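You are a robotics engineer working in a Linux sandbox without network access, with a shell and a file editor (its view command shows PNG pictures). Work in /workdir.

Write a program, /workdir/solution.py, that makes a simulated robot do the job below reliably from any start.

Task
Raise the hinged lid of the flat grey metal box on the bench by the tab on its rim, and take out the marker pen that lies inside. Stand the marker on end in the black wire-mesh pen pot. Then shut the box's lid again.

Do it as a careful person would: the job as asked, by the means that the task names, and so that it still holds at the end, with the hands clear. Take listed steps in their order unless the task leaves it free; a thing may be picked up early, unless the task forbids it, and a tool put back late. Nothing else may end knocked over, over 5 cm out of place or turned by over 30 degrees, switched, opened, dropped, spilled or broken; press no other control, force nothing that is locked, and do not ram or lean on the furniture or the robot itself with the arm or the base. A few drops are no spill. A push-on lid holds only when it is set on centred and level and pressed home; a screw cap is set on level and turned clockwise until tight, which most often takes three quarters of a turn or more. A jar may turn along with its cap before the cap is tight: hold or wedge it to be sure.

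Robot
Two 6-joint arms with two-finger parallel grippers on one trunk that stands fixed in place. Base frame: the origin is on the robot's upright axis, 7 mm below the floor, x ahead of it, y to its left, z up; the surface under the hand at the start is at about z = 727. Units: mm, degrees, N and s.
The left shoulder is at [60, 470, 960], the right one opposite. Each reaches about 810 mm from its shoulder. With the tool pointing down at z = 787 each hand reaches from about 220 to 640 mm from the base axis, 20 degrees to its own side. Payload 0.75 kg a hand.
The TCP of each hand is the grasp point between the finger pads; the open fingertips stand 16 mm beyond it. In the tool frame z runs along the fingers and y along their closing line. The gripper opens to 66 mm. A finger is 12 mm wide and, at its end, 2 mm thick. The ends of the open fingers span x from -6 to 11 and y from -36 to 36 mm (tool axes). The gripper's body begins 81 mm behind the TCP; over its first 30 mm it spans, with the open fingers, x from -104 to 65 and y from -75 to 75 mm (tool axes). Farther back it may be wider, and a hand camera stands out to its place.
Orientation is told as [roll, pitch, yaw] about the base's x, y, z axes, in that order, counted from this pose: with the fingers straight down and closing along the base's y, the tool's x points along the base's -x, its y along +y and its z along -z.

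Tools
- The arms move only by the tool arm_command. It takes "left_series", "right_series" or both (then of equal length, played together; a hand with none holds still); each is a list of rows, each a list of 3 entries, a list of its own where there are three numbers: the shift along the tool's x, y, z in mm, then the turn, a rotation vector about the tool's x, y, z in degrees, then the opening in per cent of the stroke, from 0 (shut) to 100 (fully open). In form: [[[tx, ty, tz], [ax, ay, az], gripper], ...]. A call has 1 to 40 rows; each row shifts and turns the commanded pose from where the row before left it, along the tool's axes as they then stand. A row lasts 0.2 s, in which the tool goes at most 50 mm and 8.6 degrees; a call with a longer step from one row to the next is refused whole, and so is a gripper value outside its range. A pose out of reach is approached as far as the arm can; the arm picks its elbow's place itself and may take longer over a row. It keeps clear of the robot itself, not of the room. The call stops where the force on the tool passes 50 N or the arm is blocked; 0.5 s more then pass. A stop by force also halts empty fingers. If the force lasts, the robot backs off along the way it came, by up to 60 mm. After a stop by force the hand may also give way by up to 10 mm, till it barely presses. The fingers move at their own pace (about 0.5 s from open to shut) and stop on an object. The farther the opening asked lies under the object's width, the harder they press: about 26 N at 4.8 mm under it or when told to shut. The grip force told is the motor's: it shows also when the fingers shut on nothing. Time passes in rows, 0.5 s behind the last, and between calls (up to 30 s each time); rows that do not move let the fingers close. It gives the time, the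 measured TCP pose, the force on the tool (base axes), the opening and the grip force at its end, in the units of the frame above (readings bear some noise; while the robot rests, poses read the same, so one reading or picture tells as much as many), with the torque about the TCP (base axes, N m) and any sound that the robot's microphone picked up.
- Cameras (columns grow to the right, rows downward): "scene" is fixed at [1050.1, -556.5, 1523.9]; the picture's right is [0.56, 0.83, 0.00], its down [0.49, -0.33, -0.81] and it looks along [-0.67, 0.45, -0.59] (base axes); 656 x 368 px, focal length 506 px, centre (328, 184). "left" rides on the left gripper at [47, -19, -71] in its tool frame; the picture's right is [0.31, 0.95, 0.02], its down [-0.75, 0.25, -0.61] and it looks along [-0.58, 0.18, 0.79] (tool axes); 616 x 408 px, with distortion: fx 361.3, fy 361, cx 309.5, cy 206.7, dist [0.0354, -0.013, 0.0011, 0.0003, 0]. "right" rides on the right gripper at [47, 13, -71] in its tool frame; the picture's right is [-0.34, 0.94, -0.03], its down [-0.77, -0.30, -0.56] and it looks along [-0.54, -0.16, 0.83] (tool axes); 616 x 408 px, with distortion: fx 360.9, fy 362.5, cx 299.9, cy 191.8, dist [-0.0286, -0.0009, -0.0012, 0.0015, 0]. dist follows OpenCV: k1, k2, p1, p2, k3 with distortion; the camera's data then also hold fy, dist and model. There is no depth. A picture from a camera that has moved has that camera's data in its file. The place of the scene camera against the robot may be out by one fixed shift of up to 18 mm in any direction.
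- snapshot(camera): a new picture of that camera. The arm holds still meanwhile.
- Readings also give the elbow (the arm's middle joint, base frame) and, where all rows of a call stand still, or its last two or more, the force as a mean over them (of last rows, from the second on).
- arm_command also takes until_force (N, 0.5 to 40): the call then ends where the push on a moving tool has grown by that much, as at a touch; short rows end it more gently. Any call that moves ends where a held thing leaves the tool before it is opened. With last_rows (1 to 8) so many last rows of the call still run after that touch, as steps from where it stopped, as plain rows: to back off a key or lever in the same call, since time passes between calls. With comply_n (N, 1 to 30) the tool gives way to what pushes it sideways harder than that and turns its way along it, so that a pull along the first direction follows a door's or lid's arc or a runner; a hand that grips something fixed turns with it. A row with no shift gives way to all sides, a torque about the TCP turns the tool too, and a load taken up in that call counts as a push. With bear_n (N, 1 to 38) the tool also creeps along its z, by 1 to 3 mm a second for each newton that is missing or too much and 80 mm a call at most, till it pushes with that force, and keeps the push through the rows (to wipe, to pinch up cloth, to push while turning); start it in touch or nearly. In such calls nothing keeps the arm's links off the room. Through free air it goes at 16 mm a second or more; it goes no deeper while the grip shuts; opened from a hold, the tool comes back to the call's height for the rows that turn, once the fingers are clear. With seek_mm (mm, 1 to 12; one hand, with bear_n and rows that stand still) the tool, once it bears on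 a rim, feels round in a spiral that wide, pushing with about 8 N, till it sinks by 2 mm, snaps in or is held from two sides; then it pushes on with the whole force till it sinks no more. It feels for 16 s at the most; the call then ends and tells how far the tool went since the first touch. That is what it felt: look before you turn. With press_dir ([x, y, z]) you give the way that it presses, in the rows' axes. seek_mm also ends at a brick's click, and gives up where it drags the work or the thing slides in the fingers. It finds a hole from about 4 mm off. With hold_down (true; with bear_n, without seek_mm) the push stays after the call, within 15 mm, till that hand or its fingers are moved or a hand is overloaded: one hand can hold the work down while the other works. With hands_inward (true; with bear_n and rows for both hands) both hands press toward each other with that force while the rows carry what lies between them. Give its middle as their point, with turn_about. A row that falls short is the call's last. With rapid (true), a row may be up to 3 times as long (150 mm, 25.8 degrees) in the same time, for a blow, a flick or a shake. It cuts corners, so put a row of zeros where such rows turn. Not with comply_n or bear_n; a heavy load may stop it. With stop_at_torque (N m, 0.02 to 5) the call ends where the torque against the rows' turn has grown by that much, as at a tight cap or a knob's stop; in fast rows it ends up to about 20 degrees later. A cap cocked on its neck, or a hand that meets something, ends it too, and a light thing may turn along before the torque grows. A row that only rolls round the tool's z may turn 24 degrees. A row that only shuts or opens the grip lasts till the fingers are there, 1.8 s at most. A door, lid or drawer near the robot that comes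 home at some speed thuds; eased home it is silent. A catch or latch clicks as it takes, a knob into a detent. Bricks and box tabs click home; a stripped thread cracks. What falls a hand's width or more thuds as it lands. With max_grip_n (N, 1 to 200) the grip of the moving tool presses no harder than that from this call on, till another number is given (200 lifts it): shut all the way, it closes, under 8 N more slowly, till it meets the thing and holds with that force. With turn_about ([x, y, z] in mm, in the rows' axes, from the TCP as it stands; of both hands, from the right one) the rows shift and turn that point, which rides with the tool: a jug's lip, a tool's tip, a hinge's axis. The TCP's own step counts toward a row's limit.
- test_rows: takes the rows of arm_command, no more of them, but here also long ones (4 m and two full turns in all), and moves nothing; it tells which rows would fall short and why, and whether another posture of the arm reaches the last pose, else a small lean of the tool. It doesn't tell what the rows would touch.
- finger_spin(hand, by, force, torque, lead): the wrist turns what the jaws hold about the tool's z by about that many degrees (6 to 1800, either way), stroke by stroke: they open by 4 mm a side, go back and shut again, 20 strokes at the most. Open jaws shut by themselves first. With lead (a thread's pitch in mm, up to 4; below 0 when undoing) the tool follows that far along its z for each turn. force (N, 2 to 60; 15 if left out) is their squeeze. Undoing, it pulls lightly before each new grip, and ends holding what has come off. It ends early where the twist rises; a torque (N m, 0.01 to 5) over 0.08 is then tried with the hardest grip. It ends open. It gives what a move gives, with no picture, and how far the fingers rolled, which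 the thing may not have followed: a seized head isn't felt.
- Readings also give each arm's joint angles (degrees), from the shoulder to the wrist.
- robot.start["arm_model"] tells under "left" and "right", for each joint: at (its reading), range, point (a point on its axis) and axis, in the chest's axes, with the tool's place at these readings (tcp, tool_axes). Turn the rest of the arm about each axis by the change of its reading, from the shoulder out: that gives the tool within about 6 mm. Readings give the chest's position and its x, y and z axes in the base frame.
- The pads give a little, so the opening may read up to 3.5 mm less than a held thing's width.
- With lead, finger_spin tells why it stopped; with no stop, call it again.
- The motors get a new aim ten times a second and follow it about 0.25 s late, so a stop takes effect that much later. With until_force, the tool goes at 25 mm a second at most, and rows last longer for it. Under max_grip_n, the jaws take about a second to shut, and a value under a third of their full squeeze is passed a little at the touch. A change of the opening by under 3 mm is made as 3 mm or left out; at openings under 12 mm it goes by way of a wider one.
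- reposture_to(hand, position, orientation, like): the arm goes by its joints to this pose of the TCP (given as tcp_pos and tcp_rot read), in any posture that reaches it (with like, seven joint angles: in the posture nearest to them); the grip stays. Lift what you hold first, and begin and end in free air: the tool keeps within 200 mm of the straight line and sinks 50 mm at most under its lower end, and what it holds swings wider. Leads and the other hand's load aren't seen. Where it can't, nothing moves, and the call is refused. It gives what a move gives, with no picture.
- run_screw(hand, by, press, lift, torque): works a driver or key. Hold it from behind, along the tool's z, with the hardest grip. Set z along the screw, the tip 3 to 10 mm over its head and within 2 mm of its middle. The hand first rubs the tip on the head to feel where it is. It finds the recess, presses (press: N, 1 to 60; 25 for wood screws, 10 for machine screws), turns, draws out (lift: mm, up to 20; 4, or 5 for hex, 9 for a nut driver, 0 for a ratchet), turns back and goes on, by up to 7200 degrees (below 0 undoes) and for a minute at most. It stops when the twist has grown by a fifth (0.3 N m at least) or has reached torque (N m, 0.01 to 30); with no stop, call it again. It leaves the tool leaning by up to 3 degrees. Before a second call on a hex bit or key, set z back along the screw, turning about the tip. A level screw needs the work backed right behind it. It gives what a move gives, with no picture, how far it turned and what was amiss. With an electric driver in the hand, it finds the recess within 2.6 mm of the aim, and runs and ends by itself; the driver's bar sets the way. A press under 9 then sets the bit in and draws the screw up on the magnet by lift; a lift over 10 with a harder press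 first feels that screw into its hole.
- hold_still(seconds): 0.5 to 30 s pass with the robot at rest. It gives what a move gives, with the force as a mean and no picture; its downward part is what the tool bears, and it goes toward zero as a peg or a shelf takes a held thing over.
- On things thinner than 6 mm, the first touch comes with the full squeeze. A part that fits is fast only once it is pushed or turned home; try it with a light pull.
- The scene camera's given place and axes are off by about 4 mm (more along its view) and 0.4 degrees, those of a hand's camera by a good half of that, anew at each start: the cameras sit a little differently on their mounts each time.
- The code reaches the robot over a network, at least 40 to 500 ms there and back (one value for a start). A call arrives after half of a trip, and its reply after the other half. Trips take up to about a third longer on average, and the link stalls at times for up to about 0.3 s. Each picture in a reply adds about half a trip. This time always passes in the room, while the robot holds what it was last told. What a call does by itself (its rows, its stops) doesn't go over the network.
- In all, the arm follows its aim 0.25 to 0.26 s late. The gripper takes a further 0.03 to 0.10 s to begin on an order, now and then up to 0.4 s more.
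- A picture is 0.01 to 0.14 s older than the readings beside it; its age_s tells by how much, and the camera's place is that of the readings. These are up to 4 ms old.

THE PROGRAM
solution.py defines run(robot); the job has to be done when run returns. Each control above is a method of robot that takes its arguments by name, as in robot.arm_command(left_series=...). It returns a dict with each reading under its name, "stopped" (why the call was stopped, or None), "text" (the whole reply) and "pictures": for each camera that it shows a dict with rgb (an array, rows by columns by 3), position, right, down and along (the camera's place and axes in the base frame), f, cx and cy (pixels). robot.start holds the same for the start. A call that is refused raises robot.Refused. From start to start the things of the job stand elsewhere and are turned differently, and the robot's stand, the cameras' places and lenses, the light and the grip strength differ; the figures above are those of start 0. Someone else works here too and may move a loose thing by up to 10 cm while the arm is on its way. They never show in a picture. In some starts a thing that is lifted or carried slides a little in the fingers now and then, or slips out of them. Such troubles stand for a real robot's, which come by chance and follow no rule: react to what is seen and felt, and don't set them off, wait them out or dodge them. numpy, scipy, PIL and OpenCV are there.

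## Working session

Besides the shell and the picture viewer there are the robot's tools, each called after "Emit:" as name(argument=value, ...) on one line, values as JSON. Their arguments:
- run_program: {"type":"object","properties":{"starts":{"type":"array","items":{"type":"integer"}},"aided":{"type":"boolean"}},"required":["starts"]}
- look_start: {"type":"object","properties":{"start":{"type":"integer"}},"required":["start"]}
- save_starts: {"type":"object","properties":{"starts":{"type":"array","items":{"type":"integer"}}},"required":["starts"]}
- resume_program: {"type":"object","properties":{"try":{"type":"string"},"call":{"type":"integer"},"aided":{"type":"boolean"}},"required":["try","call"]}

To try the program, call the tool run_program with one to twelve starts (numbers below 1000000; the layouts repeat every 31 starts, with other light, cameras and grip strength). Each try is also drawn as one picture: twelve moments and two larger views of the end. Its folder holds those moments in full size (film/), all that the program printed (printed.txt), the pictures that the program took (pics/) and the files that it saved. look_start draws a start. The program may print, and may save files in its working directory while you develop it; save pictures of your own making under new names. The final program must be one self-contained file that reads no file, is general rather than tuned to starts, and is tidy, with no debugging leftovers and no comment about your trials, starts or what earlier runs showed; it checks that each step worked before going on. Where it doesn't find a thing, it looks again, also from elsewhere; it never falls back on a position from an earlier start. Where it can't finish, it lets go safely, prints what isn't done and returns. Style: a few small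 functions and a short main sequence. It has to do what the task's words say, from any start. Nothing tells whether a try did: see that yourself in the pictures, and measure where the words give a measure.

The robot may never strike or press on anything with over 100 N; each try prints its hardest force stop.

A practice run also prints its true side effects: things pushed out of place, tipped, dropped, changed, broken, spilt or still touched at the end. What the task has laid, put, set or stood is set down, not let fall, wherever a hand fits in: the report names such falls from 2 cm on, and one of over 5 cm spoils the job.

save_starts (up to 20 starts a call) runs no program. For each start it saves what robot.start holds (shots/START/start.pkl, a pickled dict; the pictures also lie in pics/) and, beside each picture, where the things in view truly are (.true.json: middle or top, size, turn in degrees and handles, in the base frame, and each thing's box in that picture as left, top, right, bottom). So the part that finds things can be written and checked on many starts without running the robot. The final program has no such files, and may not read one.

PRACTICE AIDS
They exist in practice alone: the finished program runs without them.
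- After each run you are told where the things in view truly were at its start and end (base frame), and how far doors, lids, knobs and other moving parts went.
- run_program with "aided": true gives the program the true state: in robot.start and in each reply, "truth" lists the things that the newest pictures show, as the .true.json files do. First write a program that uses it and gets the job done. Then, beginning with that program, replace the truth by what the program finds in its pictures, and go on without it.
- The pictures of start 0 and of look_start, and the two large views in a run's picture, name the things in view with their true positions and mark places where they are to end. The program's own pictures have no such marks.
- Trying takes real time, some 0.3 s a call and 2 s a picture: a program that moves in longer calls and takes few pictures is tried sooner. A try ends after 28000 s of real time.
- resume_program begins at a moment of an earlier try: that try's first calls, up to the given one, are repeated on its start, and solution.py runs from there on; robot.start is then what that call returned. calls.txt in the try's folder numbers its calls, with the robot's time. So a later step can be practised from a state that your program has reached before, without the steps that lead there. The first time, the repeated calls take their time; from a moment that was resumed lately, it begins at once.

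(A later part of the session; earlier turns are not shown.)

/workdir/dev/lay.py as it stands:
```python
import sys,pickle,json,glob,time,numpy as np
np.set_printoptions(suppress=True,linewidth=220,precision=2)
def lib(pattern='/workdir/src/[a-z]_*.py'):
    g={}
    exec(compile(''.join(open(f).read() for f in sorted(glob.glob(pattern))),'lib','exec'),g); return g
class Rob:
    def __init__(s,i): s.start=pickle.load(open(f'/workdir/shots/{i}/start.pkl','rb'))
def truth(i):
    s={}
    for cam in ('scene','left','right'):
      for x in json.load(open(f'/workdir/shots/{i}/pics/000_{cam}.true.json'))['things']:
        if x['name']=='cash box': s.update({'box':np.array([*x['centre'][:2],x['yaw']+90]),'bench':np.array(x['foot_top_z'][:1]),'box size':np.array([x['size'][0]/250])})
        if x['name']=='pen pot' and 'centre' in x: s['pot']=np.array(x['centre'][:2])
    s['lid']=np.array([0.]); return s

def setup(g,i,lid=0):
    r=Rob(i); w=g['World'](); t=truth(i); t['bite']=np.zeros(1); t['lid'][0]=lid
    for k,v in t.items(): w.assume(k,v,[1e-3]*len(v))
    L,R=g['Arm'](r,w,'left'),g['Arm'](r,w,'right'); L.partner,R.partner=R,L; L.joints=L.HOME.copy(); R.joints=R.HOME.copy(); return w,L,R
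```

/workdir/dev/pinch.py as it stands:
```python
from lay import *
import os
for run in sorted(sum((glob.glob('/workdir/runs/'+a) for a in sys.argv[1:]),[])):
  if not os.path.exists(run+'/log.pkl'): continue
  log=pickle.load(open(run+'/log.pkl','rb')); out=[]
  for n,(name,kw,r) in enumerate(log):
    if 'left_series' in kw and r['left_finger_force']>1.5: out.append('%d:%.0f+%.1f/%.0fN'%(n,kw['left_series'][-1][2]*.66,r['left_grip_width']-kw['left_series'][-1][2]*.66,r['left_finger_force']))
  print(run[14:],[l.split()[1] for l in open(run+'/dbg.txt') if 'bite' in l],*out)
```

```bash
cd /workdir && cat src/[d-e]_*.py
```

```text
# ---------------------------------------------------------------- moving

class Arm:
    """One arm. Poses and angles are true ones: the joint errors in the belief are allowed for."""
    JOINTS = [0, 1, 3, 4, 5, 6]
    HOME = np.array([15., -20, 95, 0, 90, 15])
    STROKE, BENT = 66, 55
    BALLS = [*product((-10, 10), (-62, -31, 0, 31, 62), [-92], [26]), (-82, 0, -122, 40), (-40, 0, -122, 26),
             (0, 0, -125, 36), (0, 0, -165, 36), (0, 0, -205, 40)]

    def __init__(self, robot, world, side):
        self.robot, self.world, self.side, self.partner = robot, world, side, None
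        model = robot.start['arm_model'][side]
        self.zero, limits, axes, points = (np.array(model[key])[self.JOINTS]
                                           for key in ('at', 'range', 'axis', 'point'))
        self.limits = limits.T + np.outer([1, -1], [7, 7, 15, 7, 7, 7])
        self.pivots, self.twists = points + robot.start['chest position'], np.zeros((6, 4, 4))
        self.twists[:, :3, :3] = np.cross(np.eye(3), unit(axes)[:, None])
        self.twists[:, :3, 3] = np.cross(self.pivots, unit(axes))
        self.rest = frame(robot.start[side + '_tcp_pos'], model['tool_axes'][2], model['tool_axes'][1])
        self.mount = inv(self.rest) @ camera_pose(robot.start['pictures'][side])
        self.body = np.array([*self.BALLS, (*apply(self.mount, (0, 0, -12)), 22)])
        self.command, self.lead, self.opening, self.viewed = self.rest, np.zeros(6), self.STROKE, self.zero
        self.note(robot.start)
        world.assume(side + ' joints', 0, [1, 1, 1, 2, 2, 2.5])
        world.assume(side + ' sag', 0, [0, 0.4, 0.5, 0.6, 0.6, 0])
        world.assume(side + ' camera', 0, [2, 2, 4] + [0.3] * 3)

    def note(self, reply):
        """Keep the readings; the tool's position is told more finely than the joint angles, and sharpens them."""
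        q = np.array(reply[self.side + '_joint angles'])[self.JOINTS]
        J, miss = self.jacobian(q)[:3], reply[self.side + '_tcp_pos'] - self.forward(q)[:3, 3]
        self.joints = q + J.T @ np.linalg.solve(J @ J.T + np.eye(3), miss)
        self.width = reply[self.side + '_grip_width']

    def links(self, q):
        """How each link has moved since the start."""
        a = np.radians(q - self.zero)[:, None, None]
        turns = np.eye(4) + np.sin(a) * self.twists + (1 - np.cos(a)) * self.twists @ self.twists
        return list(accumulate(turns, np.matmul))

    def forward(self, q):
        return self.links(q)[-1] @ self.rest

    def spine(self):
        """Points along the arm as it stands, from the elbow to the fingers."""
        corners = [*map(apply, self.links(self.joints), self.pivots), self.forward(self.joints)[:3, 3]]
        return np.linspace(corners[2:-1], corners[3:], 4).reshape(-1, 3)

    def jacobian(self, q):
        """Shift and turn of the tool for a degree of each joint."""
        T = self.forward(q)
        return np.array([change(T, self.forward(q + e / 10)) for e in np.eye(6)]).T * 10

    def error(self, q, s):
        """By how much the links stand off the motors' angles."""
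        return s[self.side + ' joints'] - s[self.side + ' sag'] * self.jacobian(q)[2] / 9

    def angles(self):
        return self.joints + self.error(self.joints, self.world.state())

    def tool(self):
        return self.forward(self.angles())

    def clearance(self, s, opening=None, load=()):
        """A function of the tool's pose: the room that each part of the hand has to spare."""
        balls = [*self.body, *load]
        for sign, back in product((-1, 1), (0, 15, 30, 50, 70)):
            corners = finger(sign, opening or self.opening or self.width, back)[1]
            balls += [(*corner, 1 + 0.1 * back) for corner in corners]
        balls, room = np.array(balls), free_room(s, self.partner.spine())
        return lambda T: room(apply(T, balls[:, :3])) - balls[:, 3]

    def lowest(self, T):
        """Height of the lowest part of the hand's body at a pose."""
        return (apply(T, self.body[:, :3])[:, 2] - self.body[:, 3]).min()

    def plan(self, wish, seeds, s=None, opening=None):
        """Joint angles near a seed that bring the terms of wish(tool pose) to zero and keep the hand clear.

        The robot guards its trunk by its own readings, so the hand has to be clear of it by those too.
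        """
        s = s or self.world.state()
        spare, error = self.clearance(s, opening), self.error(seeds[0], s)

        def terms(q, seed):
            T = self.forward(q)
            guard = distance(apply(self.forward(q - error), self.body[:, :3]), TRUNK) - self.body[:, 3] + 4
            return np.r_[wish(T), 0.5 * np.minimum(spare(T), 0), 2 * np.minimum(guard, 0),
                         0.3 * min(q[2] - self.BENT, 0), 0.02 * (q - seed)]

        results = [least_squares(terms, np.clip(seed, *self.limits), bounds=self.limits, args=[seed],
                                 ftol=1e-4, max_nfev=60) for seed in seeds]
        best = cheapest(results)
        return Plan(best.cost, best.x)

    def reach(self, T, seed, stiffness=3):
        """Joint angles for a pose. With little stiffness the hand turns aside where it would not be clear."""
        return self.plan(lambda now: change(now, T) * np.repeat([3, stiffness], 3), [seed]).angles

    def travel(self, goal, pace=40, load=()):
        """Go to some joint angles through free air, raising the shoulder on the way as far as it takes."""
        spare = self.clearance(self.world.state(), load=load)
        for _ in range(3):
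            paths = [joint_path(self.angles(), goal, lift).clip(*self.limits) for lift in (0, 8, 16, 24, 32)]
            path = max(paths, key=lambda path: min(30, *(spare(self.forward(q)).min() for q in path[1:-1])))
            arrived = self.drive(path[2::2], pace)
            resting = self.forward(self.joints + self.lead)
            if (norm(change(resting, self.command).reshape(2, 3), axis=1) > (12, 2)).any():
                self.command = resting
            if arrived:
                return
        raise Failed('the arm did not get there')

    def go_home(self):
        self.opening = self.STROKE
        self.travel(self.HOME)

    def slide(self, T, pace=20, within=np.inf):
        """Go straight to a pose, and correct until the tool is within so many mm of it."""
        for _ in range(3):
            path = [self.angles()]
            for step in between(self.tool(), T, 15, 5):
                path.append(self.reach(step, path[-1]))
            self.drive(path[1:], pace)
            miss = norm(change(self.tool(), T)[:3])
            if miss < within:
                return
        if miss > within + 12:
            raise Failed('the hand is held up')

    def drive(self, path, pace):
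        """Go through joint angles at pace mm a row, leading each joint by its play against friction."""
        s, q, poses = self.world.state(), self.joints, [self.command]
        J = self.jacobian(q)
        lead = np.linalg.solve(J.T @ J + 0.01 * np.eye(6), J.T @ change(self.forward(q), self.command))
        lead = lead.clip(*(play(q) + np.outer([-1, 1], [0.2, 0.8, 0.5, 0.3, 0.3, 0.3])))
        for goal in path:
            goal = goal - self.error(goal, s)
            speeds = np.array([self.jacobian(p) @ (goal - q) for p in (q, goal)]).reshape(2, 2, 3)
            count = int(max(np.abs(goal - q).max() / 6, (norm(speeds, axis=2) / [pace, 6]).max())) + 1
            for step in [(goal - q) / count] * count:
                q = q + step
                lead = (lead + 4 * step).clip(np.minimum(play(q)[0], lead), np.maximum(play(q)[1], lead))
                poses += between(poses[-1], self.forward(q + lead), 49, 8.4)
        self.lead = lead
        return self.send(poses[1:] + poses[-1:])

    def send(self, poses):
        """Command poses, one a row; tells whether all were played. Being stopped by force is a failure."""
        for first in range(0, len(poses), 40):
            trail = [self.command, *poses[first:first + 40]]
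            steps = [inv(A) @ B for A, B in zip(trail, trail[1:])]
            rows = [[step[:3, 3].tolist(), turn_of(step).tolist(), 100 * self.opening / self.STROKE] for step in steps]
            reply = self.robot.arm_command(**{self.side + '_series': rows})
            self.note(reply)
            short = re.search(r'out of reach.*?row (\d+)', reply['text'])
            self.command = self.forward(self.joints) if reply['stopped'] else trail[int(short[1]) if short else -1]
            if reply['stopped'] and 'left the tool' not in reply['stopped']:
                raise Failed(reply['stopped'])
            if reply['stopped'] or short:
                return False
        return True

    def grip(self, opening):
        self.opening = min(opening, self.STROKE)
        self.send([self.command] * 3)

    def view(self):
        """What the hand's camera shows now, less the fingers. The joints' errors drift from view to view."""
        q = self.joints
        self.world.loosen(self.side + ' joints', [0.05 * np.sqrt(norm(q - self.viewed))] * 6)
        self.viewed = q

        def mount(s):
            return self.mount @ pose(*s[self.side + ' camera'].reshape(2, 3))

        def tool(s):
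            return self.forward(q + self.error(q, s)) @ pose(*s['wobble'].reshape(2, 3))

        view = View(self.robot.snapshot(camera=self.side)['pictures'][self.side], lambda s: tool(s) @ mount(s))
        for sign in (-1, 1):
            view.cover(apply(inv(mount(self.world.state())), finger(sign, self.width, 60, 1).reshape(-1, 3)))
        return view

    def look(self, target, offset, aim=(0, 0, 0)):
        """Take a picture of a target from about that offset, with the target in line with a point of the tool."""
        def wish(T):
            camera = T @ self.mount
            return np.r_[60 * (unit(target - camera[:3, 3]) - unit(apply(T, aim) - camera[:3, 3])),
                         0.05 * (camera[:3, 3] - target - offset)]

        self.travel(self.plan(wish, [self.HOME]).angles)
        return self.view()

    def calibrate_camera(self):
        """Find where the camera sits from the look of the open fingers."""
        edges = finger_edges(self.width)
        view = View(self.robot.start['pictures'][self.side],
                    lambda s: self.mount @ pose(*s[self.side + ' camera'].reshape(2, 3)))
        self.world.accept(self.world.fit(view, lambda s: edges, lambda s: []), 0.4)


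def cheapest(options):
    return min(options, key=lambda option: option.cost)


def play(q):
    """How far each joint's command has to lead it, backward and forward, to overcome friction and weight."""
    return np.array([[-0.15, -0.95 - 1.6 * np.sin(np.radians(q[1])), -0.6, -0.3, -0.35, -0.25],
                     [0.15, 0.7, 0.45, 0.2, 0.25, 0.25]])


def joint_path(start, goal, lift):
    """Joint angles from start to goal, the shoulder lifted on the way. The rolls pause while the wrist is straight."""
    share = np.linspace(0, 1, 25)
    path = start + np.outer(share, goal - start)
    rolled = np.cumsum(np.minimum(np.abs(path[1:, 4] + path[:-1, 4]) / 50, 1) ** 3 + 1e-3)
    path[1:, 3::2] = start[3::2] + np.outer(rolled / rolled[-1], (goal - start)[3::2])
    path[:, 1] -= lift * np.minimum(1, 4 * np.minimum(share, 1 - share))
    return path


def between(A, B, mm, degrees):
    """Poses along the straight way from A to B, in steps no longer than that."""
    shift, turn = change(A, B).reshape(2, 3)
    n = int(max(norm(shift) / mm, norm(turn) / degrees)) + 1
    return [pose(shift * k / n, turn * k / n, A[:3, 3]) @ A for k in range(1, n + 1)]


# ---------------------------------------------------------------- finding the things

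def refit(world, view, name, shape, leap, **options):
    """Fit a thing where it was or, if that fits clearly better, where someone may have moved it."""
    fits = []
    for share in (0.015, 1):
        trial = deepcopy(world)
        trial.loosen(name, np.multiply(leap, share))
        fits.append(trial.fit(view, shape, **options))
    return fits[int(fits[1].score > fits[0].score + 0.1)]


def find_box(world, view):
    """Update the box and whether its lid is open or shut; tells whether the view shows it."""
    fits = []
    for angle in (0, LID_OPEN):
        trial = deepcopy(world)
        trial.assume('lid', angle, [0.2])
        fits.append(refit(trial, view, 'box', box_edges, (55, 55, 12), tries=15000, fewest=60))
    return world.accept(max(fits, key=lambda fit: fit.evidence), 0.48)


def find_pot(world, view):
    """Update the pot, whose edges are faint against the bench; tells whether the view shows it."""
    keen = copy(view)
    keen.trace_edges(0.8, 0.001)
    return world.accept(refit(world, keen, 'pot', pot_edges, (60, 60), fewest=100), 0.45)


# Pairs of patches on one side of the marker, the first brighter than the second.
# A patch is a few spots, each so many mm from the middle toward the cap, and so many mm across.
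MARKER_SPOTS = np.array(
    [[[(s + k, 6) for k in range(0, 20, 4)], [(s + k, 11.5) for k in range(0, 20, 4)]] for s in (-56, -30, -4)]
    + [[[(s + k, 13) for k in range(0, 20, 4)], [(s + k, 6) for k in range(0, 20, 4)]] for s in (24, 46)]
    + [[[(bright, t) for t in range(1, 6)], [(dark, t) for t in range(1, 6)]]
       for bright, dark in ((13, 22), (-56, -65), (72, 63))])


def marker_judge(world, view):
    """A function that rates middles and axes by how well the view shows a white barrel and a dark cap there."""
    camera = inv(view.camera(world.state()))
    tones = cv2.GaussianBlur(np.dstack([view.tone.min(2), view.tone.max(2)]), (0, 0), 1)
    channel = (np.arange(len(MARKER_SPOTS)) >= 3).astype(int).reshape(-1, 1, 1, 1)

    def judge(middle, axis, spots):
        middle, axis = apply(camera, middle), axis @ camera[:3, :3].T
        across = np.cross(unit(middle), axis)
        y, x = view.index(view.project(middle + np.tensordot([spots, spots * (1, -1)], [axis, unit(across)], 1)))
        tone, seen = tones[y, x, channel].mean(3), view.free[y, x].all((2, 3))
        edges = (np.tanh(2.5 * (tone[:, :, 0] - tone[:, :, 1])) * seen).min(0).mean(0)
        contrast = tone[:, :3, 0].mean((0, 1)) - tone[:, 3:5, 1].mean((0, 1))
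        return edges * np.clip(contrast / 0.8, 0, 1) * np.minimum(2 * norm(across, axis=1), 1) ** 2

    return judge


def find_marker(world, judges, place, span, tries=30000, doubt=0):
    """The best rated marker. place turns numbers within span into middles and axes; doubt favours small ones."""
    def rate(numbers, spots=MARKER_SPOTS):
        scores = [judge(*place(*numbers.T), spots) for judge in judges]
        return np.mean(scores, axis=0) - doubt * np.square(numbers / span).sum(1)

    numbers = world.random.uniform(-1, 1, (tries, len(span))) * span
    coarse = [rate(part, MARKER_SPOTS[:, :, 2:3]) for part in np.array_split(numbers, 40)]
    numbers = numbers[np.argsort(-np.concatenate(coarse))[:60]]
    for step in np.geomspace(4, 0.4, 12):
        near = numbers[:, None] + world.random.normal(0, step, (60, 30, len(span)))
        near[:, 0] = numbers
        near = near.clip(np.negative(span), span)
        numbers = near[np.arange(60), rate(near.reshape(-1, len(span))).reshape(60, -1).argmax(1)]
    scores = rate(numbers)
    return Marker(scores.max(), *(vectors[scores.argmax()] for vectors in place(*numbers.T)))


def lying_marker(world, view, near, span):
    """The likeliest marker that lies wholly in the box or wholly on the bench, within span mm of a place."""
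    s, by_looks = world.state(), marker_judge(world, view)
    box = inv(box_pose(s))

    def place(x, y, yaw):
        middle = np.c_[near[0] + x, near[1] + y, 0 * x + s['bench'] + MARKER_RADIUS]
        middle[:, 2] += FLOOR * (distance(apply(box, middle), WALLS) < 0)
        return middle, np.c_[np.cos(np.radians(yaw)), np.sin(np.radians(yaw)), 0 * yaw]

    def judge(middle, axis, spots):
        walls = distance(apply(box, ends_of(middle, axis)), WALLS)
        return by_looks(middle, axis, spots) * ((walls < 8).all(0) | (walls > -8).all(0))

    return find_marker(world, [judge], place, (span, span, 190), 4000 + 5 * span ** 2)


def still_lies(world, view, marker):
    """Whether white still meets dark sharply along the marker's line; either end of it in view will do."""
    line = marker.middle + np.outer(np.linspace(-0.54, 0.54, 70) * MARKER_LENGTH, marker.axis)
    y, x = view.index(view.project(apply(inv(view.camera(world.state())), line)))
    without_glints = cv2.erode(view.tone, np.ones((21, 21)))
    tone, seen = without_glints[y, x].mean(1), view.free[y, x]
    return (np.abs(tone[3:] - tone[:-3]) * seen[3:] * seen[:-3]).max() > 0.8


def held_marker(arm, judges, grasp):
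    """The marker upright in the hand, where it may have slid along its length or swivelled between the pads."""
    T = arm.tool()
    pads, axis, along = apply(T, PADS), T[:3, :3] @ grasp.axis, (grasp.middle - PADS) @ grasp.axis

    def place(x, y, slide, swivel, lean):
        axes = unit(axis + np.tan(np.radians([swivel, lean])).T @ [np.cross(T[:3, 1], axis), T[:3, 1]])
        return pads + np.c_[x, y, 0 * x] + (along + slide)[:, None] * axes, axes

    return find_marker(arm.world, judges, place, (28, 28, 30, 35, 9), 100000, doubt=0.08)


def standing_marker(world, view):
    """The likeliest marker that stands on the pot's floor."""
    s = world.state()

    def place(x0, y0, x1, y1, end):
        up = unit(np.c_[x1 - x0, y1 - y0, 0 * end + POT_HEIGHT - FLOOR])
        foot = np.c_[x0, y0, 0 * end] + np.r_[s['pot'], s['bench'] + FLOOR + 2]
        return foot + up * MARKER_LENGTH / 2, up * np.sign(end)[:, None]

    return find_marker(world, [marker_judge(world, view)], place, (30,) * 5)
```

```bash
cd /workdir && cat src/[f-h]_*.py; cat dev/wrap.py
```

```text
# ---------------------------------------------------------------- the lid

SIDEWAYS = np.array([[57., 40, 124, -5, -55, 80], [68, 35, 120, 40, -30, 45]])
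TAB_INSET, SLACK_UNDER, SLACK_OVER, BITE = 15, 4.5, 3, 2
LID_ANGLES, LID_LOOKS = range(0, LID_OPEN + 1, 7), (21, 42, 70)


def fingertips(s, T, opening):
    """The upper and the lower fingertip in the lid's axes, from where the tab's left end meets the lid."""
    return apply(inv(lid_pose(s)) @ T, [(-6, -opening / 2, 16), (-6, opening / 2, 16)]) - (*TAB[1][:2], TAB[0][2])


def at_tab(s, tilt):
    """Wish for the fingertips above and below the tab, coming from its left with about this tilt (a sine).

    The hand turns less than the lid, which brings the lower finger well under the tab.
    The upper one keeps a gap to the lid's wall, less the bite: what the wall proved farther away than it looks.
    """
    lag = np.interp(s['lid'][0], (7, 49), (-0.05, 0.45))
    gap = np.interp(s['lid'][0], (0, 14), (3, 1)) - s['bite'][0]
    axes = unit(lid_pose(s)[:3, :3])

    def wish(T):
        _, y, z = T[:3, :3].T @ axes
        upper, lower = fingertips(s, T, cage_opening(s, T))
        slack = lower @ y - max(lower[1] * y[1], 0)
        return [5 * (upper[0] + gap), 2 * (max(upper[1], lower[1]) + TAB_INSET), 3 * (slack - SLACK_UNDER),
                40 * (y[0] - lag), 15 * min(z[0] - 0.62, 0), 6 * (y[1] - tilt), 25 * max(y[1] - 0.55, 0)]

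    return wish


def slant_at_tab(s, T):
    """By how much (sines) the fingers' closing line slants across the tab and along it."""
    return np.clip(unit(lid_pose(s)[:3, :2].T) @ T[:3, 1], -0.8, 0.8)


def cage_opening(s, T):
    """Opening that leaves the tab its slack between the fingers, so that it can swivel there."""
    (depth, _, thickness), slant = np.subtract(*TAB[::-1]), np.abs(np.arcsin(slant_at_tab(s, T)))
    return (thickness + SLACK_UNDER + SLACK_OVER + np.tan(slant) @ (depth / 2, TAB_INSET + 5)) / np.cos(slant[1])


def lid_arc(arm):
    """For each of the lid's angles, the joint angles and the opening that keep the tab between the fingers."""
    s, seeds, tilt, arc = arm.world.state(), SIDEWAYS, 0, {}
    for angle in LID_ANGLES:
        s['lid'][0] = angle
        q = arm.plan(at_tab(s, tilt), seeds, s, 35).angles
        seeds, tilt = [q], 0.75 * max(slant_at_tab(s, arm.forward(q))[1], 0)
        arc[angle] = Hold(q, cage_opening(s, arm.forward(q)))
    return arc


def off_tab(arm, q, out, up=0):
    """Joint angles with the fingers so much farther out from the lid and up, the hand turned aside if need be."""
    T = pose(up * UP - out * unit(lid_pose(arm.world.state())[:3, 0])) @ arm.forward(q)
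    return arm.reach(T, q, 0.3) if out else q


def take_tab(arm, angle):
    """Close in on the tab, looking on the way. The upper fingertip has to stay over the lid's narrow wall."""
    q, opening = lid_arc(arm)[angle]
    arm.opening = min(opening + 18, arm.STROKE)
    arm.travel(off_tab(arm, q, 20, 30 if angle else 70))
    for out, pace in ((14, 20), (0, 5)):
        if not arm.world.accept(arm.world.fit(arm.view(), box_edges), 0.45):
            raise Failed('the tab is not where it was')
        T = arm.forward(off_tab(arm, lid_arc(arm)[angle].angles, out))
        arm.slide(T @ pose((0, 7 if angle else 0, 0)), pace, within=3 + out / 4)


def feel_lid(arm):
    """With the fingers round the open lid's tab, rest a fingertip on the lid's wall to learn where that is."""
    q, opening = lid_arc(arm)[LID_OPEN]
    arm.grip(opening)
    arm.slide(pose(13 * unit(lid_pose(arm.world.state())[:3, 0])) @ arm.forward(q), 3)
    if arm.width > opening + 1.5:
        raise Failed('the tab is not loose between the fingers')
    upper, _ = fingertips(arm.world.state(), arm.tool(), arm.width)
    arm.world.assume('bite', np.clip(upper[0], -3, 10) + BITE, [0])


def swing_lid(arm, angles):
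    """Lead the lid by its tab through the angles, with looks on the way, and ease it home. Tight fingers give way."""
    world, arc, relief = arm.world, lid_arc(arm), 0
    for before, angle in zip(angles, angles[1:]):
        arm.opening = min(max(arc[before].opening, arc[angle].opening) + relief, arm.STROKE)
        arm.drive([arc[angle].angles], np.interp(abs(angle - angles[-1]), (0, 7, 14), (1.5, 4, 10)))
        if arm.width > arm.opening + 1:
            relief += 4
        if angle in LID_LOOKS:
            world.assume('lid', angle - 2, [2])
            world.loosen('box', (1.5, 1.5, 0.4))
            if world.accept(world.fit(arm.view(), box_edges), 0.45) and not is_open(world.state()):
                world.assume('bite', BITE / 2, [0])
            arc = lid_arc(arm)
    world.assume('lid', angles[-1], [0.2])
    world.loosen('box', (3, 3, 1))


def leave_tab(arm, angle):
    arm.grip(arm.opening + 10)
    q = arm.angles()
    arm.slide(arm.forward(off_tab(arm, q, 25 if angle else 16)), 8)
    arm.slide(arm.forward(off_tab(arm, q, 25, 25 if angle else 70)))
    arm.opening = arm.STROKE


def look_at_box(arm, offset):
    """Find the box with the hand's camera, from elsewhere and with the scene camera's help if need be."""
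    for shift in ((0, 0, 0), (0, 0, 60), (0, 130, 60), (0, -130, 60)):
        s = arm.world.state()
        target = apply(box_pose(s), (40, 0, 100) if is_open(s) else (-20, 0, 79))
        if find_box(arm.world, arm.look(target + shift, offset)):
            return
        find_box(arm.world, scene_view(arm.robot.snapshot(camera='scene')))
    raise Failed('the box was not found')


def set_lid(arm, opened):
    """Open or shut the lid, and see that it stays so."""
    look_at_box(arm, (-130, 110, 320))
    if is_open(arm.world.state()) != opened:
        if opened:
            look_at_box(arm, (-150, 130, 200))
        angles = LID_ANGLES if opened else LID_ANGLES[::-1]
        take_tab(arm, angles[0])
        if not opened:
            feel_lid(arm)
        swing_lid(arm, angles)
        leave_tab(arm, angles[-1])
        look_at_box(arm, (-170, 130, 280))
    if is_open(arm.world.state()) != opened:
        arm.world.assume('bite', arm.world.state()['bite'] + 3, [0])
        raise Failed('the lid did not come along')
    arm.go_home()


# ---------------------------------------------------------------- the marker

GRASP_OFFSET, CLUTTER_HEIGHT, OVER_POT = 40, 70, POT_HEIGHT + 25
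POT_VIEWS = (-50, -160, 230), (150, -60, 230), (-100, 110, 240)
WATCH_FROM = 240, 490
DOWNWARD = np.array([[50., 35, 85, 0, 50, roll] for roll in (-140, 0, 140)])
LEVEL = np.array([[40., 20, 140, 0, -45, 0], [15, 30, 130, -80, -65, 20], [15, 30, 130, -80, -55, -150],
                  [50, 25, 130, 70, -60, -30]])


def in_tool(T, marker):
    return marker._replace(middle=apply(inv(T), marker.middle), axis=marker.axis @ T[:3, :3])


def foot_of(grasp):
    """The held marker's far end, and the direction toward it (tool axes)."""
    way = grasp.axis * np.sign((grasp.middle - PADS) @ grasp.axis)
    return grasp.middle + way * MARKER_LENGTH / 2, way


def as_load(grasp):
    """Balls (tool axes and radius) that take in the held marker."""
    return [(*(grasp.middle + along * grasp.axis), 15) for along in range(-60, 61, 30)]


def plan_pick(arm, marker, grasp, seeds=DOWNWARD):
    """A plan and an opening that put the fingers round the lying marker, as in grasp, with no wall between them."""
    box = inv(box_pose(arm.world.state()))
    spot = marker.middle + marker.axis * ((PADS - grasp.middle) @ grasp.axis)
    wall = distance(apply(box, spot), WALLS)
    opening = np.interp(abs(wall), (12, 36), (30, 40))
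    fingers = np.concatenate([np.linspace(*finger(sign, opening, 80), 9) for sign in (-1, 1)])[:, 1::2].reshape(-1, 3)

    def wish(T):
        miss, points = apply(T, PADS) - spot, apply(box @ T, fingers)
        spare = np.maximum(np.sign(wall) * distance(points, WALLS), points[:, 2] - BODY[1][2])
        return np.r_[3 * (miss[2] - 6 * abs(T[2, 1])), 2 * miss @ marker.axis, 0.4 * miss,
                     max(abs(miss @ T[:3, 1]) + MARKER_RADIUS - opening / 2, 0), np.minimum(spare - 1, 0),
                     60 * (T[:3, :3] @ grasp.axis - marker.axis), 15 * T[2, 1], 30 * max(T[2, 2] + 0.6, 0)]

    return arm.plan(wish, seeds, opening=opening), opening


def plan_lay(arm, grasp):
    """A plan for the held marker lying lengthwise in the box, a little to the right of its middle."""
    box = box_pose(arm.world.state())
    places = [Marker(1, apply(box, (0, -15, FLOOR + MARKER_RADIUS)), end * unit(box[:3, 1])) for end in (1, -1)]
    return cheapest(plan_pick(arm, place, grasp)[0] for place in places)


def plan_stand(arm, grasp, seeds=LEVEL):
    """A plan for the held marker nearly upright, with its foot on the middle of the pot's floor."""
    s, (foot, way) = arm.world.state(), foot_of(grasp)

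    def wish(T):
        lean = T[:3, :3] @ way + UP
        return np.r_[3 * (apply(T, foot) - np.r_[s['pot'], s['bench'] + FLOOR - 4] - 25 * lean), 12 * lean,
                     100 * max(norm(lean) - 0.2, 0), 0.5 * min(arm.lowest(T) - s['bench'][0] - CLUTTER_HEIGHT, 0)]

    return arm.plan(wish, seeds, opening=30)


def choose_grasp(arm, marker, plan_put):
    """The grasp (the marker in tool axes) that suits both picking up and putting down, with the angles for picking."""
    choices = []
    for slant in np.radians([50, 60, 70, 80, 90, -50, -60, -70]):
        way = np.array([np.sin(slant), 0, np.cos(slant)])
        grasps = [Marker(1, PADS + GRASP_OFFSET * way, end * way) for end in (1, -1)]
        put = plan_put(arm, grasps[0])
        for grasp in grasps:
            pick, _ = plan_pick(arm, marker, grasp)
            choices.append(Choice(pick.cost + put.cost + 6 * (slant < 0), grasp, pick.angles))
    return cheapest(choices)


def look_at_pot(arm, offset, height=70):
    """Find the pot with the hand's camera, from elsewhere and with the scene camera's help if need be."""
    for shift in ((0, 0, 0), (0, 0, 50), (0, 120, 50), (0, -120, 50), (100, 0, 50)):
        s = arm.world.state()
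        view = arm.look(np.r_[s['pot'], s['bench'] + height] + shift, offset)
        if find_pot(arm.world, view):
            return view
        find_pot(arm.world, scene_view(arm.robot.snapshot(camera='scene')))
    raise Failed('the pen pot was not found')


def seek_marker(arm, in_box):
    """The lying marker, if looks into the box, or else at the bench around the box and the pot, show it."""
    box, pot = arm.world.state()['box'][:2], arm.world.state()['pot']
    around = [*(pot + [(60, 90), (-70, 90), (0, -110)]), *(box + [(-130, 0), (0, -170)])]
    for place in box + [(0, 0), (-20, 60), (20, -50)] if in_box else around:
        view = arm.look(np.r_[place, arm.world.state()['bench']], (-50, -100, 330), aim=(14, 0, 0))
        find_box(arm.world, view)
        marker = lying_marker(arm.world, view, place, 170)
        if marker.score > 0.5:
            return marker
    return None


def marker_in_pot(arm):
    arm.opening = arm.STROKE
    return any(standing_marker(arm.world, look_at_pot(arm, offset)).score > 0.45 for offset in POT_VIEWS)


def holds_marker(arm):
    return arm.opening == 0 and 12 < arm.width < 25


def check_hold(arm):
    if not holds_marker(arm):
        raise Failed('the marker is not in the fingers')


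def over(T, height):
    """A pose raised by about that much in the plane between its fingers, and so away from a wall that it leans from."""
    return pose(height * unit(UP - T[2, 1] * T[:3, 1])) @ T


def lower(arm, T):
    """Come down on a pose from just above it, without sideways corrections once the hand may touch."""
    arm.slide(over(T, 17), 15, within=3.5)
    arm.slide(T, 4, within=8)


def closer_look(arm, marker, q):
    """The marker as seen whole from above its grasp, where the arm's errors are nearly those of the grasp."""
    above = over(arm.forward(q), 110)

    def wish(T):
        rays = unit(apply(inv(T @ arm.mount), ends_of(marker.middle, marker.axis)))
        return np.r_[change(T, above) * (0.05, 0.05, 1, 1, 1, 1), 200 * np.maximum(np.abs(rays[:, 1]) - 0.37, 0)]

    arm.travel(arm.plan(wish, [q]).angles)
    view = arm.view()
    arm.world.accept(arm.world.fit(view, box_edges))
    closer = lying_marker(arm.world, view, marker.middle, 30)
    if closer.score < 0.4 or closer.axis @ marker.axis < 0.95:
        raise Failed('the marker has moved')
    return closer


def close_on_marker(arm, T):
    """Go down and grip. Wide fingers are narrowed above the box's floor, lest they drag the box along."""
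    if arm.opening > 35:
        arm.slide(over(T, 7), 4)
        arm.grip(25)
    arm.slide(T, 4)
    arm.grip(0)
    check_hold(arm)


def pick_marker(arm, marker, choice):
    """Come down on the marker, looking on the way, grip it and lift it; gives the grasp as it turned out."""
    world, (cost, grasp, q) = arm.world, choice
    if cost > 150:
        raise Failed('the marker lies out of reach')
    for _ in range(2):
        marker = closer_look(arm, marker, q)
        pick, arm.opening = plan_pick(arm, marker, grasp, [q])
        T = arm.forward(pick.angles)
        arm.slide(over(T, 17), 15, within=3.5)
        if still_lies(world, arm.view(), marker):
            break
    world.loosen('box', (4, 4, 1))
    close_on_marker(arm, T)
    grasp = in_tool(arm.tool(), marker)
    arm.slide(over(T, 120), 15)
    check_hold(arm)
    return grasp


def line_up(arm, watcher, grasp):
    """Hold the marker upright over the pot, as the other hand's camera sees both; gives the pose to set it down."""
    seeds, seen = LEVEL, None
    for _ in range(5):
        seeds = [plan_stand(arm, seen or grasp, seeds).angles]
        above = pose(OVER_POT * UP) @ arm.forward(seeds[0])
        if seen and norm(change(arm.tool(), above)) < 25:
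            arm.slide(above, 10, within=5)
            return arm.forward(seeds[0])
        arm.travel(arm.reach(above, seeds[0]), 25, as_load(grasp))
        check_hold(arm)
        offsets = [(x - arm.world.state()['pot'][0], 240, 230) for x in WATCH_FROM]
        held = held_marker(arm, [marker_judge(arm.world, look_at_pot(watcher, at, 110)) for at in offsets], grasp)
        seen = in_tool(arm.tool(), held) if held.score > 0.3 else grasp
    raise Failed('the marker could not be lined up with the pot')


def insert_marker(arm, watcher, grasp):
    """Lower the marker onto the pot's floor, and see that the pot is still round it."""
    for _ in range(3):
        T, pot = line_up(arm, watcher, grasp), arm.world.state()['pot']
        lower(arm, T)
        find_pot(arm.world, watcher.view())
        if norm(arm.world.state()['pot'] - pot) < 20:
            return
        arm.slide(pose(OVER_POT * UP) @ T, 15)
    raise Failed('the pot is not round the marker')


def let_go(arm):
    """Open the fingers and back out of where the hand is."""
    arm.grip(max(arm.opening, 32))
    T, q = arm.tool(), arm.angles()
    back = arm.forward(arm.plan(lambda now: 0.2 * change(now, T @ pose((0, 0, -35))), [q]).angles)
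    arm.slide(back, 8)
    arm.slide(pose(90 * UP) @ back, 15)


def lay_marker(arm, grasp):
    """Lay the held marker down in the box, and go home."""
    q = plan_lay(arm, grasp).angles
    arm.travel(arm.reach(over(arm.forward(q), 120), q), 25, as_load(grasp))
    lower(arm, arm.forward(q))
    let_go(arm)
    arm.go_home()


def stand_marker(arm, watcher, grasp):
    """Stand the held marker in the pot; if that fails on the way, lay it back in the box."""
    try:
        insert_marker(arm, watcher, grasp)
    except Failed:
        if holds_marker(arm):
            watcher.go_home()
            arm.slide(pose(100 * UP) @ arm.tool())
            lay_marker(arm, grasp)
        raise
    let_go(arm)
    watcher.go_home()


def fetch_marker(arm, helper, marker):
    """Pick the marker up and give the grasp. If it lies out of good reach, the other hand first brings it nearer."""
    choice = choose_grasp(arm, marker, plan_stand)
    if choice.cost > 50 and (other := choose_grasp(helper, marker, plan_lay)).cost < choice.cost - 10:
        arm.go_home()
        lay_marker(helper, pick_marker(helper, marker, other))
        marker = seek_marker(arm, in_box=True)
        if not marker:
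            raise Failed('the marker is not where it was laid')
        choice = choose_grasp(arm, marker, plan_stand)
    return pick_marker(arm, marker, choice)


def move_marker(arm, helper):
    """Get the marker into the pot, from the box or from where it fell, and see that it stands there."""
    look_at_pot(arm, POT_VIEWS[0])
    for in_box in (True, False):
        marker = seek_marker(arm, in_box)
        if marker:
            stand_marker(arm, helper, fetch_marker(arm, helper, marker))
        if marker_in_pot(arm):
            return arm.go_home()
    raise Failed('the marker is not in the pot')


# ---------------------------------------------------------------- the job

def survey(robot):
    """The two arms, with a first belief about the bench, the box and the pot from the pictures at the start."""
    world = World()
    world.assume('wobble', 0, [1] * 6)
    world.assume('scene camera', 0, [10] * 3 + [0.5] * 3)
    world.assume('bench', 722, [12])
    world.assume('box', (410, 0, 0), [60, 120, 10])
    world.assume('box size', 1, [0.06])
    world.assume('lid', 0, [0.2])
    world.assume('bite', 0, [0])
    world.assume('pot', (330, -220), [60, 120])
    arms = Arm(robot, world, 'left'), Arm(robot, world, 'right')
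    for arm, partner in zip(arms, arms[::-1]):
        arm.partner = partner
        arm.calibrate_camera()
        arm.go_home()
    view = scene_view(robot.snapshot(camera='scene'))
    find_box(world, view)
    find_pot(world, view)
    return arms


def withdraw(arm):
    """Let go, back out of where the hand is, and go home."""
    if arm.tool()[2, 3] < arm.world.state()['bench'] + 270:
        with suppress(Failed):
            let_go(arm)
    with suppress(Failed):
        arm.go_home()


def attempt(name, step, arms, tries=10):
    """Try a step until it has worked, withdrawing after each trouble; tells whether it did."""
    for _ in range(tries):
        try:
            step()
            return True
        except (Failed, arms[0].robot.Refused) as trouble:
            print(f'trying to {name}: {trouble}')
            for arm in arms:
                withdraw(arm)
    return False


def run(robot):
    left, right = survey(robot)
    steps = {'open the box': lambda: set_lid(left, opened=True),
             'stand the marker in the pot': lambda: move_marker(right, helper=left),
             'shut the box': lambda: set_lid(left, opened=False)}
    for done, (name, step) in enumerate(steps.items()):
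        if not attempt(name, step, (left, right)):
            print('not done:', ', '.join(list(steps)[done:]))
            return




# ---- development recorder
import pickle as _pickle, time as _time, traceback as _tb, os as _os
np.set_printoptions(suppress=True, linewidth=250, precision=1)
_OUT = _os.environ.get('DEVOUT', '.')
def dbg(*a):
    with open(_OUT + '/dbg.txt', 'a') as f: print(*a, file=f)
class _Rec:
    def __init__(s, robot): s._r = robot; s.start = robot.start; s.Refused = robot.Refused; s.log = [('start', {}, robot.start)]
    def __getattr__(s, name):
        def call(**kw):
            r = getattr(s._r, name)(**kw); s.log.append((name, kw, r)); n = len(s.log) - 1
            note = [x for x in r['text'].split('\n') if not x.startswith(('left_', 'right_', 'chest', 'time_s', 'taken')) and 'allow a turn' not in x and 'stops so far' not in x]
            if name in ('arm_command', 'reposture_to'):
                side = kw.get('hand', 'left' if 'left_series' in kw else 'right')
                dbg(n, r['time_s'], side, len(kw.get(side + '_series', [])), 'p', r[side + '_tcp_pos'], 'q', np.delete(r[side + '_joint angles'], 2).round().astype(int).tolist(), 'F', np.round(r[side + '_ft_force']).astype(int).tolist(), 'w', r[side + '_grip_width'], r[side + '_finger_force'], *(['NOTE', note, r['stopped']] if note or r['stopped'] else []))
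            elif note: dbg(n, name, note)
            if name == 'snapshot':
                for t in r.get('truth', []):
                    v = {'marker pen': lambda: (t['centre'], t.get('yaw'), t.get('tilt'), t.get('size')), 'cash box lid': lambda: (t['now'], t['pivot']), 'pen pot': lambda: t.get('centre')}.get(t['name'], lambda: None)()
                    if v and _SEEN.get(t['name']) != v: dbg('   T', t['name'], v); _SEEN[t['name']] = v
            return r
        return call
_run, _fit = run, World.fit
_SEEN = {}; _REC = [None]; _N = [0]
def _draw(view, pts, label):
    _N[0] += 1; im = np.ascontiguousarray((255 * (view.rgb[:, :, ::-1] / 255.) ** .75).astype(np.uint8))
    for p, q in pts:
        if np.isfinite(q) and np.abs(p).max() < 5000: cv2.circle(im, tuple(int(v) for v in p.round()), 1, (0, int(255 * q), int(255 * (1 - q))), -1)
    cv2.putText(im, label, (5, im.shape[0] - 8), 0, .7, (0, 255, 255), 2); cv2.imwrite(_OUT + '/fit%03d.jpg' % _N[0], im)
_FITS = []
def _fit2(self, view, shape, occluders=box_blocks, *a, **k):
    fit = _fit(self, view, shape, occluders, *a, **k); _FITS.append((fit, view, shape, occluders)); return fit
_accept = World.accept
def _accept2(self, fit, least=0.5):
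    _, view, shape, occluders = [f for f in _FITS if f[0] is fit][0]; s = self.state(fit.mean); n = len(_REC[0].log) - 1; name = shape.__name__.split('_')[0]
    E = shape(s); eye = view.camera(s)[:3, 3]; shown = np.ones(len(E), bool)
    for T, block in occluders(s): shown &= ~hidden(apply(inv(T), E[:, 0]), apply(inv(T), eye), block)
    E = apply(inv(view.camera(s)), E[shown]); _draw(view, zip(view.project(E[:, 0]), view.support(E, 1, np.nan)), '%d %s %.2f' % (n, name, fit.score))
    dbg(n, 'FIT', _N[0], name, '%.2f' % fit.score, 'ok' if fit.score >= least else 'REJ', *(['(' + ' '.join('%.2f/%.0f' % f[0][:2] for f in _FITS) + ')'] if len(_FITS) > 1 else []), *[f'{s[k].round(3 if "size" in k else 1).tolist()}' for k in s if k.split()[0] in name.replace('box', 'box lid bench')])
    _FITS.clear(); return _accept(self, fit, least)
World.fit, World.accept = _fit2, _accept2
_find_marker, _judge = find_marker, marker_judge
def marker_judge(world, view):
    j = _judge(world, view); j.view, j.C = view, inv(view.camera(world.state())); _LAST[0] = j; return j
_LAST = [None]
def find_marker(world, judges, place, *a_, **k_):
    m = _find_marker(world, judges, place, *a_, **k_); n = len(_REC[0].log) - 1; kind = place.__qualname__.split('_')[0]
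    for j in judges:
        if not hasattr(j, 'view'): j = _LAST[0]
        view, C = j.view, j.C; c, a = apply(C, m.middle), C[:3, :3] @ m.axis; t = unit(np.cross(c, a)); sc = j(m.middle[None], m.axis[None], MARKER_SPOTS)[0]
        _draw(view, [(view.project(c + p[0] * a + k * p[1] * t), 1 - i) for pair in MARKER_SPOTS for i, pp in enumerate(pair) for p in pp[::2] for k in (1, -1)], '%d %s %.2f' % (n, kind, sc))
        dbg(n, 'MARK', _N[0], kind, '%.2f' % sc, m.middle.round(1).tolist(), m.axis.round(2).tolist())
    return m
_swing = swing_lid
def swing_lid(arm, angles):
    out = []; drive = arm.drive; last = [None]
    def gap():
        s = arm.world.state(); p = (apply(inv(box_pose(s)) @ arm.tool(), (-6, -arm.width / 2, 16)) - HINGE) * s['box size']
        return np.hypot(p[0], p[2]) - 170.8 * s['box size'][0] + s['bite'][0]
    def d(*a):
        if last[0] is not None and abs(gap() - last[0]) > 1e-6: dbg('CORR %+.1f' % (gap() - last[0]))
        drive(*a); last[0] = gap(); out.append('%.0f' % gap())
    arm.drive = d
    try: _swing(arm, angles)
    finally: del arm.drive; dbg('SWING', *out)
_feel = feel_lid
def feel_lid(arm):
    _feel(arm); dbg('CORR bite%+.1f' % arm.world.state()['bite'][0])
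_still = still_lies
def still_lies(world, view, m):
    P = view.project(apply(inv(view.camera(world.state())), m.middle + np.outer(np.linspace(-0.54, 0.54, 70) * MARKER_LENGTH, m.axis))); y, x = view.index(P); t = cv2.erode(view.tone, np.ones((21, 21)))[y, x].mean(1)[view.free[y, x] > 0]; st = np.abs(t[3:] - t[:-3]).max()
    _draw(view, zip(P, view.free[y, x]), 'still %.2f' % st); dbg('CORR #%d:%.1f' % (_N[0], st)); return _still(world, view, m)
_slide = Arm.slide
def _slide2(arm, T, pace=20, *a, **k):
    try: _slide(arm, T, pace, *a, **k)
    finally:
        if pace == 4: d = change(T, arm.tool())[:3]; dbg('CORR y%+.0fz%+.0f' % (d @ T[:3, 1], d[2]))
Arm.slide = _slide2
_choose = choose_grasp
def choose_grasp(*a):
    r = _choose(*a); dbg('GRASP', r[1].middle, r[1].axis.round(2).tolist(), r[2]); dbg('CORR _%s%.0f$%.0f' % (a[0].side[0], np.degrees(np.arcsin(foot_of(r[1])[1][0].clip(-1, 1))), r[0])); return r
_print = print
def print(*a, **k):
    if 'file' not in k: dbg('PRINT', *a)
    _print(*a, **k)
def run(robot):
    rec = _REC[0] = _Rec(robot)
    try: _run(rec)
    except Exception: dbg(_tb.format_exc()); print(_tb.format_exc()[-400:])
    finally:
        if _OUT == '.': _pickle.dump(rec.log, open('log.pkl', 'wb'))
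```

```bash
cd /workdir && cat dev/calls.sh dev/brief.sh; sh dev/calls.sh 027_start28 66 95 | cut -c1-220; python3 dev/pinch.py '027*'
```

```text
sed 's/, /,/g; s/\.0\b//g; s/hand out of reach,approached as far as the arm can//' /workdir/runs/$1/dbg.txt | cut -c1-230 | grep -v lambda | awk -v a=$2 -v b=$3 '($1+0>=a && $1+0<=b)'
# one compact paragraph per run
for d in /workdir/runs/$1; do echo "== $(basename $d)"; python3 - $d <<'PY'
import sys,re
out=[]
for l in open(sys.argv[1]+'/dbg.txt'):
    l=l.strip().replace(', ',',').replace('.0,',',').replace('.0]',']'); w=l.split()
    if 'lambda' in l and 'REJ' not in l or not w: continue
    if len(w)>1 and w[1]=='FIT': out.append(w[3][0]+w[4][2:]+('!' if w[5]=='REJ' else ''))
    elif len(w)>1 and w[1]=='MARK': out.append('#'+w[2]+w[3][0].upper()+w[4][2:])
    elif w[0]=='SWING': r=list(map(int,w[1:])); out.append(f'r{min(r)}-{max(r)}'+'*'*(len(r)-15))
    elif w[0]=='CORR': out.append('c'+w[1])
    elif 'NOTE' in l: out.append(f'<{w[0]} {w[2]} '+l.split('NOTE')[1][3:].replace('stopped in row','row').replace('heard: ','').replace(' hand out of reach,approached as far as the arm can','').replace("'] None",'')[:70]+'>')
    elif w[0]=='PRINT': out.append('\n  '+l.split(':')[-1]+'\n ')
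    elif l.startswith('T marker'): out.append('M'+','.join(l[14:].split(',')[:5]))
    elif l.startswith('T pen'): out.append('P'+w[-1])
    elif l.startswith('T cash'): out.append('B'+w[-1][:-6].replace('[','')+')')
    elif w[0]=='Traceback': out.append('CRASH')
print(*out)
PY
done
66 177.6 left 13 p [370.6,85.2,1060.9] q [38,18,73,35,80,37] F [-14,13,-6] w 66 0
67 FIT 26 box 0.61 ok (0.47/15 0.53/21 0.61/47 0.63/49) [723.6] [434.6,2.5,18] [0.952] [105]
68 188.2 left 25 p [563.9,65.5,990.1] q [32,33,69,38,37,112] F [-13,8,0] w 36 0
69 FIT 27 box 0.62 ok [723.9] [433.9,2.6,18.2] [0.951] [105]
70 191.2 left 4 p [550.5,61.8,951.1] q [33,33,76,43,31,106] F [4,-1,6] w 36 0.1
71 FIT 28 box 0.60 ok [723.9] [434.1,2.4,18.2] [0.951] [105]
72 194.4 left 4 p [548.2,62,941.2] q [34,34,77,45,30,104] F [9,-3,7] w 36.4 1.1
73 196.6 left 3 p [549.9,63.6,943.8] q [33,34,77,45,30,104] F [7,-2,6] w 18.7 0.8
74 198.4 left 6 p [553.4,65.5,942] q [33,34,78,46,29,102] F [0,3,12] w 19.2 2.7
75 200.5 left 4 p [532.6,61.5,947.3] q [36,30,84,46,23,98] F [19,-10,0] w 18.5 1.5
76 201.9 left 4 p [513.5,54.5,949.5] q [39,27,91,54,13,86] F [17,-10,-4] w 18.5 0.3
77 203.6 left 5 p [492.6,50.1,950.2] q [44,24,97,63,2,76] F [14,-9,-6] w 18.5 1.6
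78 205 left 4 p [472.5,45.6,944.2] q [49,23,100,82,-10,55] F [12,-12,-7] w 18.5 0.4
79 206.4 left 4 p [453,38,941.2] q [54,23,102,75,-20,59] F [4,-2,8] w 18.9 1.5
80 FIT 29 box 0.65 ok [724.1] [433.5,3.2,18.3] [0.951] [67.3]
81 209.4 left 4 p [429.8,32.8,933] q [59,24,104,74,-30,58] F [2,-4,9] w 22.1 0.9
82 210.8 left 4 p [412.8,28.4,916.6] q [64,28,105,71,-40,59] F [2,-3,8] w 21.8 0.1
83 212.1 left 3 p [399,22.9,907.8] q [67,31,105,69,-48,59] F [3,-3,4] w 21.9 0.8
84 213.5 left 4 p [382.3,17.5,895.9] q [69,33,106,68,-50,59] F [1,-1,5] w 21.9 0.1
85 FIT 30 box 0.70 ok [724.1] [433,3.7,18.3] [0.951] [40.1]
86 216.4 left 4 p [368.8,12.6,879.7] q [71,35,106,67,-53,60] F [3,0,4] w 21.9 0.5
87 217.6 left 3 p [359.5,8.4,863.6] q [73,37,106,66,-54,59] F [2,-3,4] w 21.9 0.1
88 219 left 4 p [348.7,6.2,845.8] q [74,40,107,64,-54,58] F [3,-4,4] w 25.2 0.7
89 FIT 31 box 0.76 ok [724.1] [433.4,3.8,18.4] [0.951] [18.1]
90 222 left 4 p [345.1,2.2,824.8] q [74,42,106,63,-53,56] F [-5,15,7] w 29.2 0.9
91 223.8 left 6 p [340.8,-1.4,805.7] q [73,43,106,61,-50,52] F [-6,11,7] w 33.2 0.1 NOTE ['heard: thud'] None
92 227.5 left 15 p [341.3,-6.9,787] q [72,45,105,58,-45,45] F [-4,12,8] w 39.4 0.2
93 229.1 left 3 p [341.4,-6.7,786.8] q [72,45,105,58,-45,45] F [-5,10,7] w 48.5 0
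94 230.3 left 3 p [327.7,-9.7,782] q [74,45,105,61,-44,43] F [2,-6,-12] w 48.5 0.1
95 232.4 left 7 p [316.3,-14.5,858.2] q [76,34,107,71,-43,32] F [5,-14,-11] w 48.5 0.1
027_start23 ['bite+6.3'] 78:18+1.1/2N 86:17+1.2/2N
027_start24 ['bite+1.5'] 75:19+0.5/3N 76:19+0.1/2N 83:21+1.3/2N
027_start25 ['bite+11.7'] 84:19+-0.4/2N 86:19+-0.1/3N
027_start26 ['bite+5.9']
027_start27 ['bite+5.7'] 76:18+0.8/2N 77:18+0.8/2N
027_start28 ['bite+1.1'] 74:18+1.0/3N 77:18+0.1/2N
027_start29 ['bite+7.1']
```

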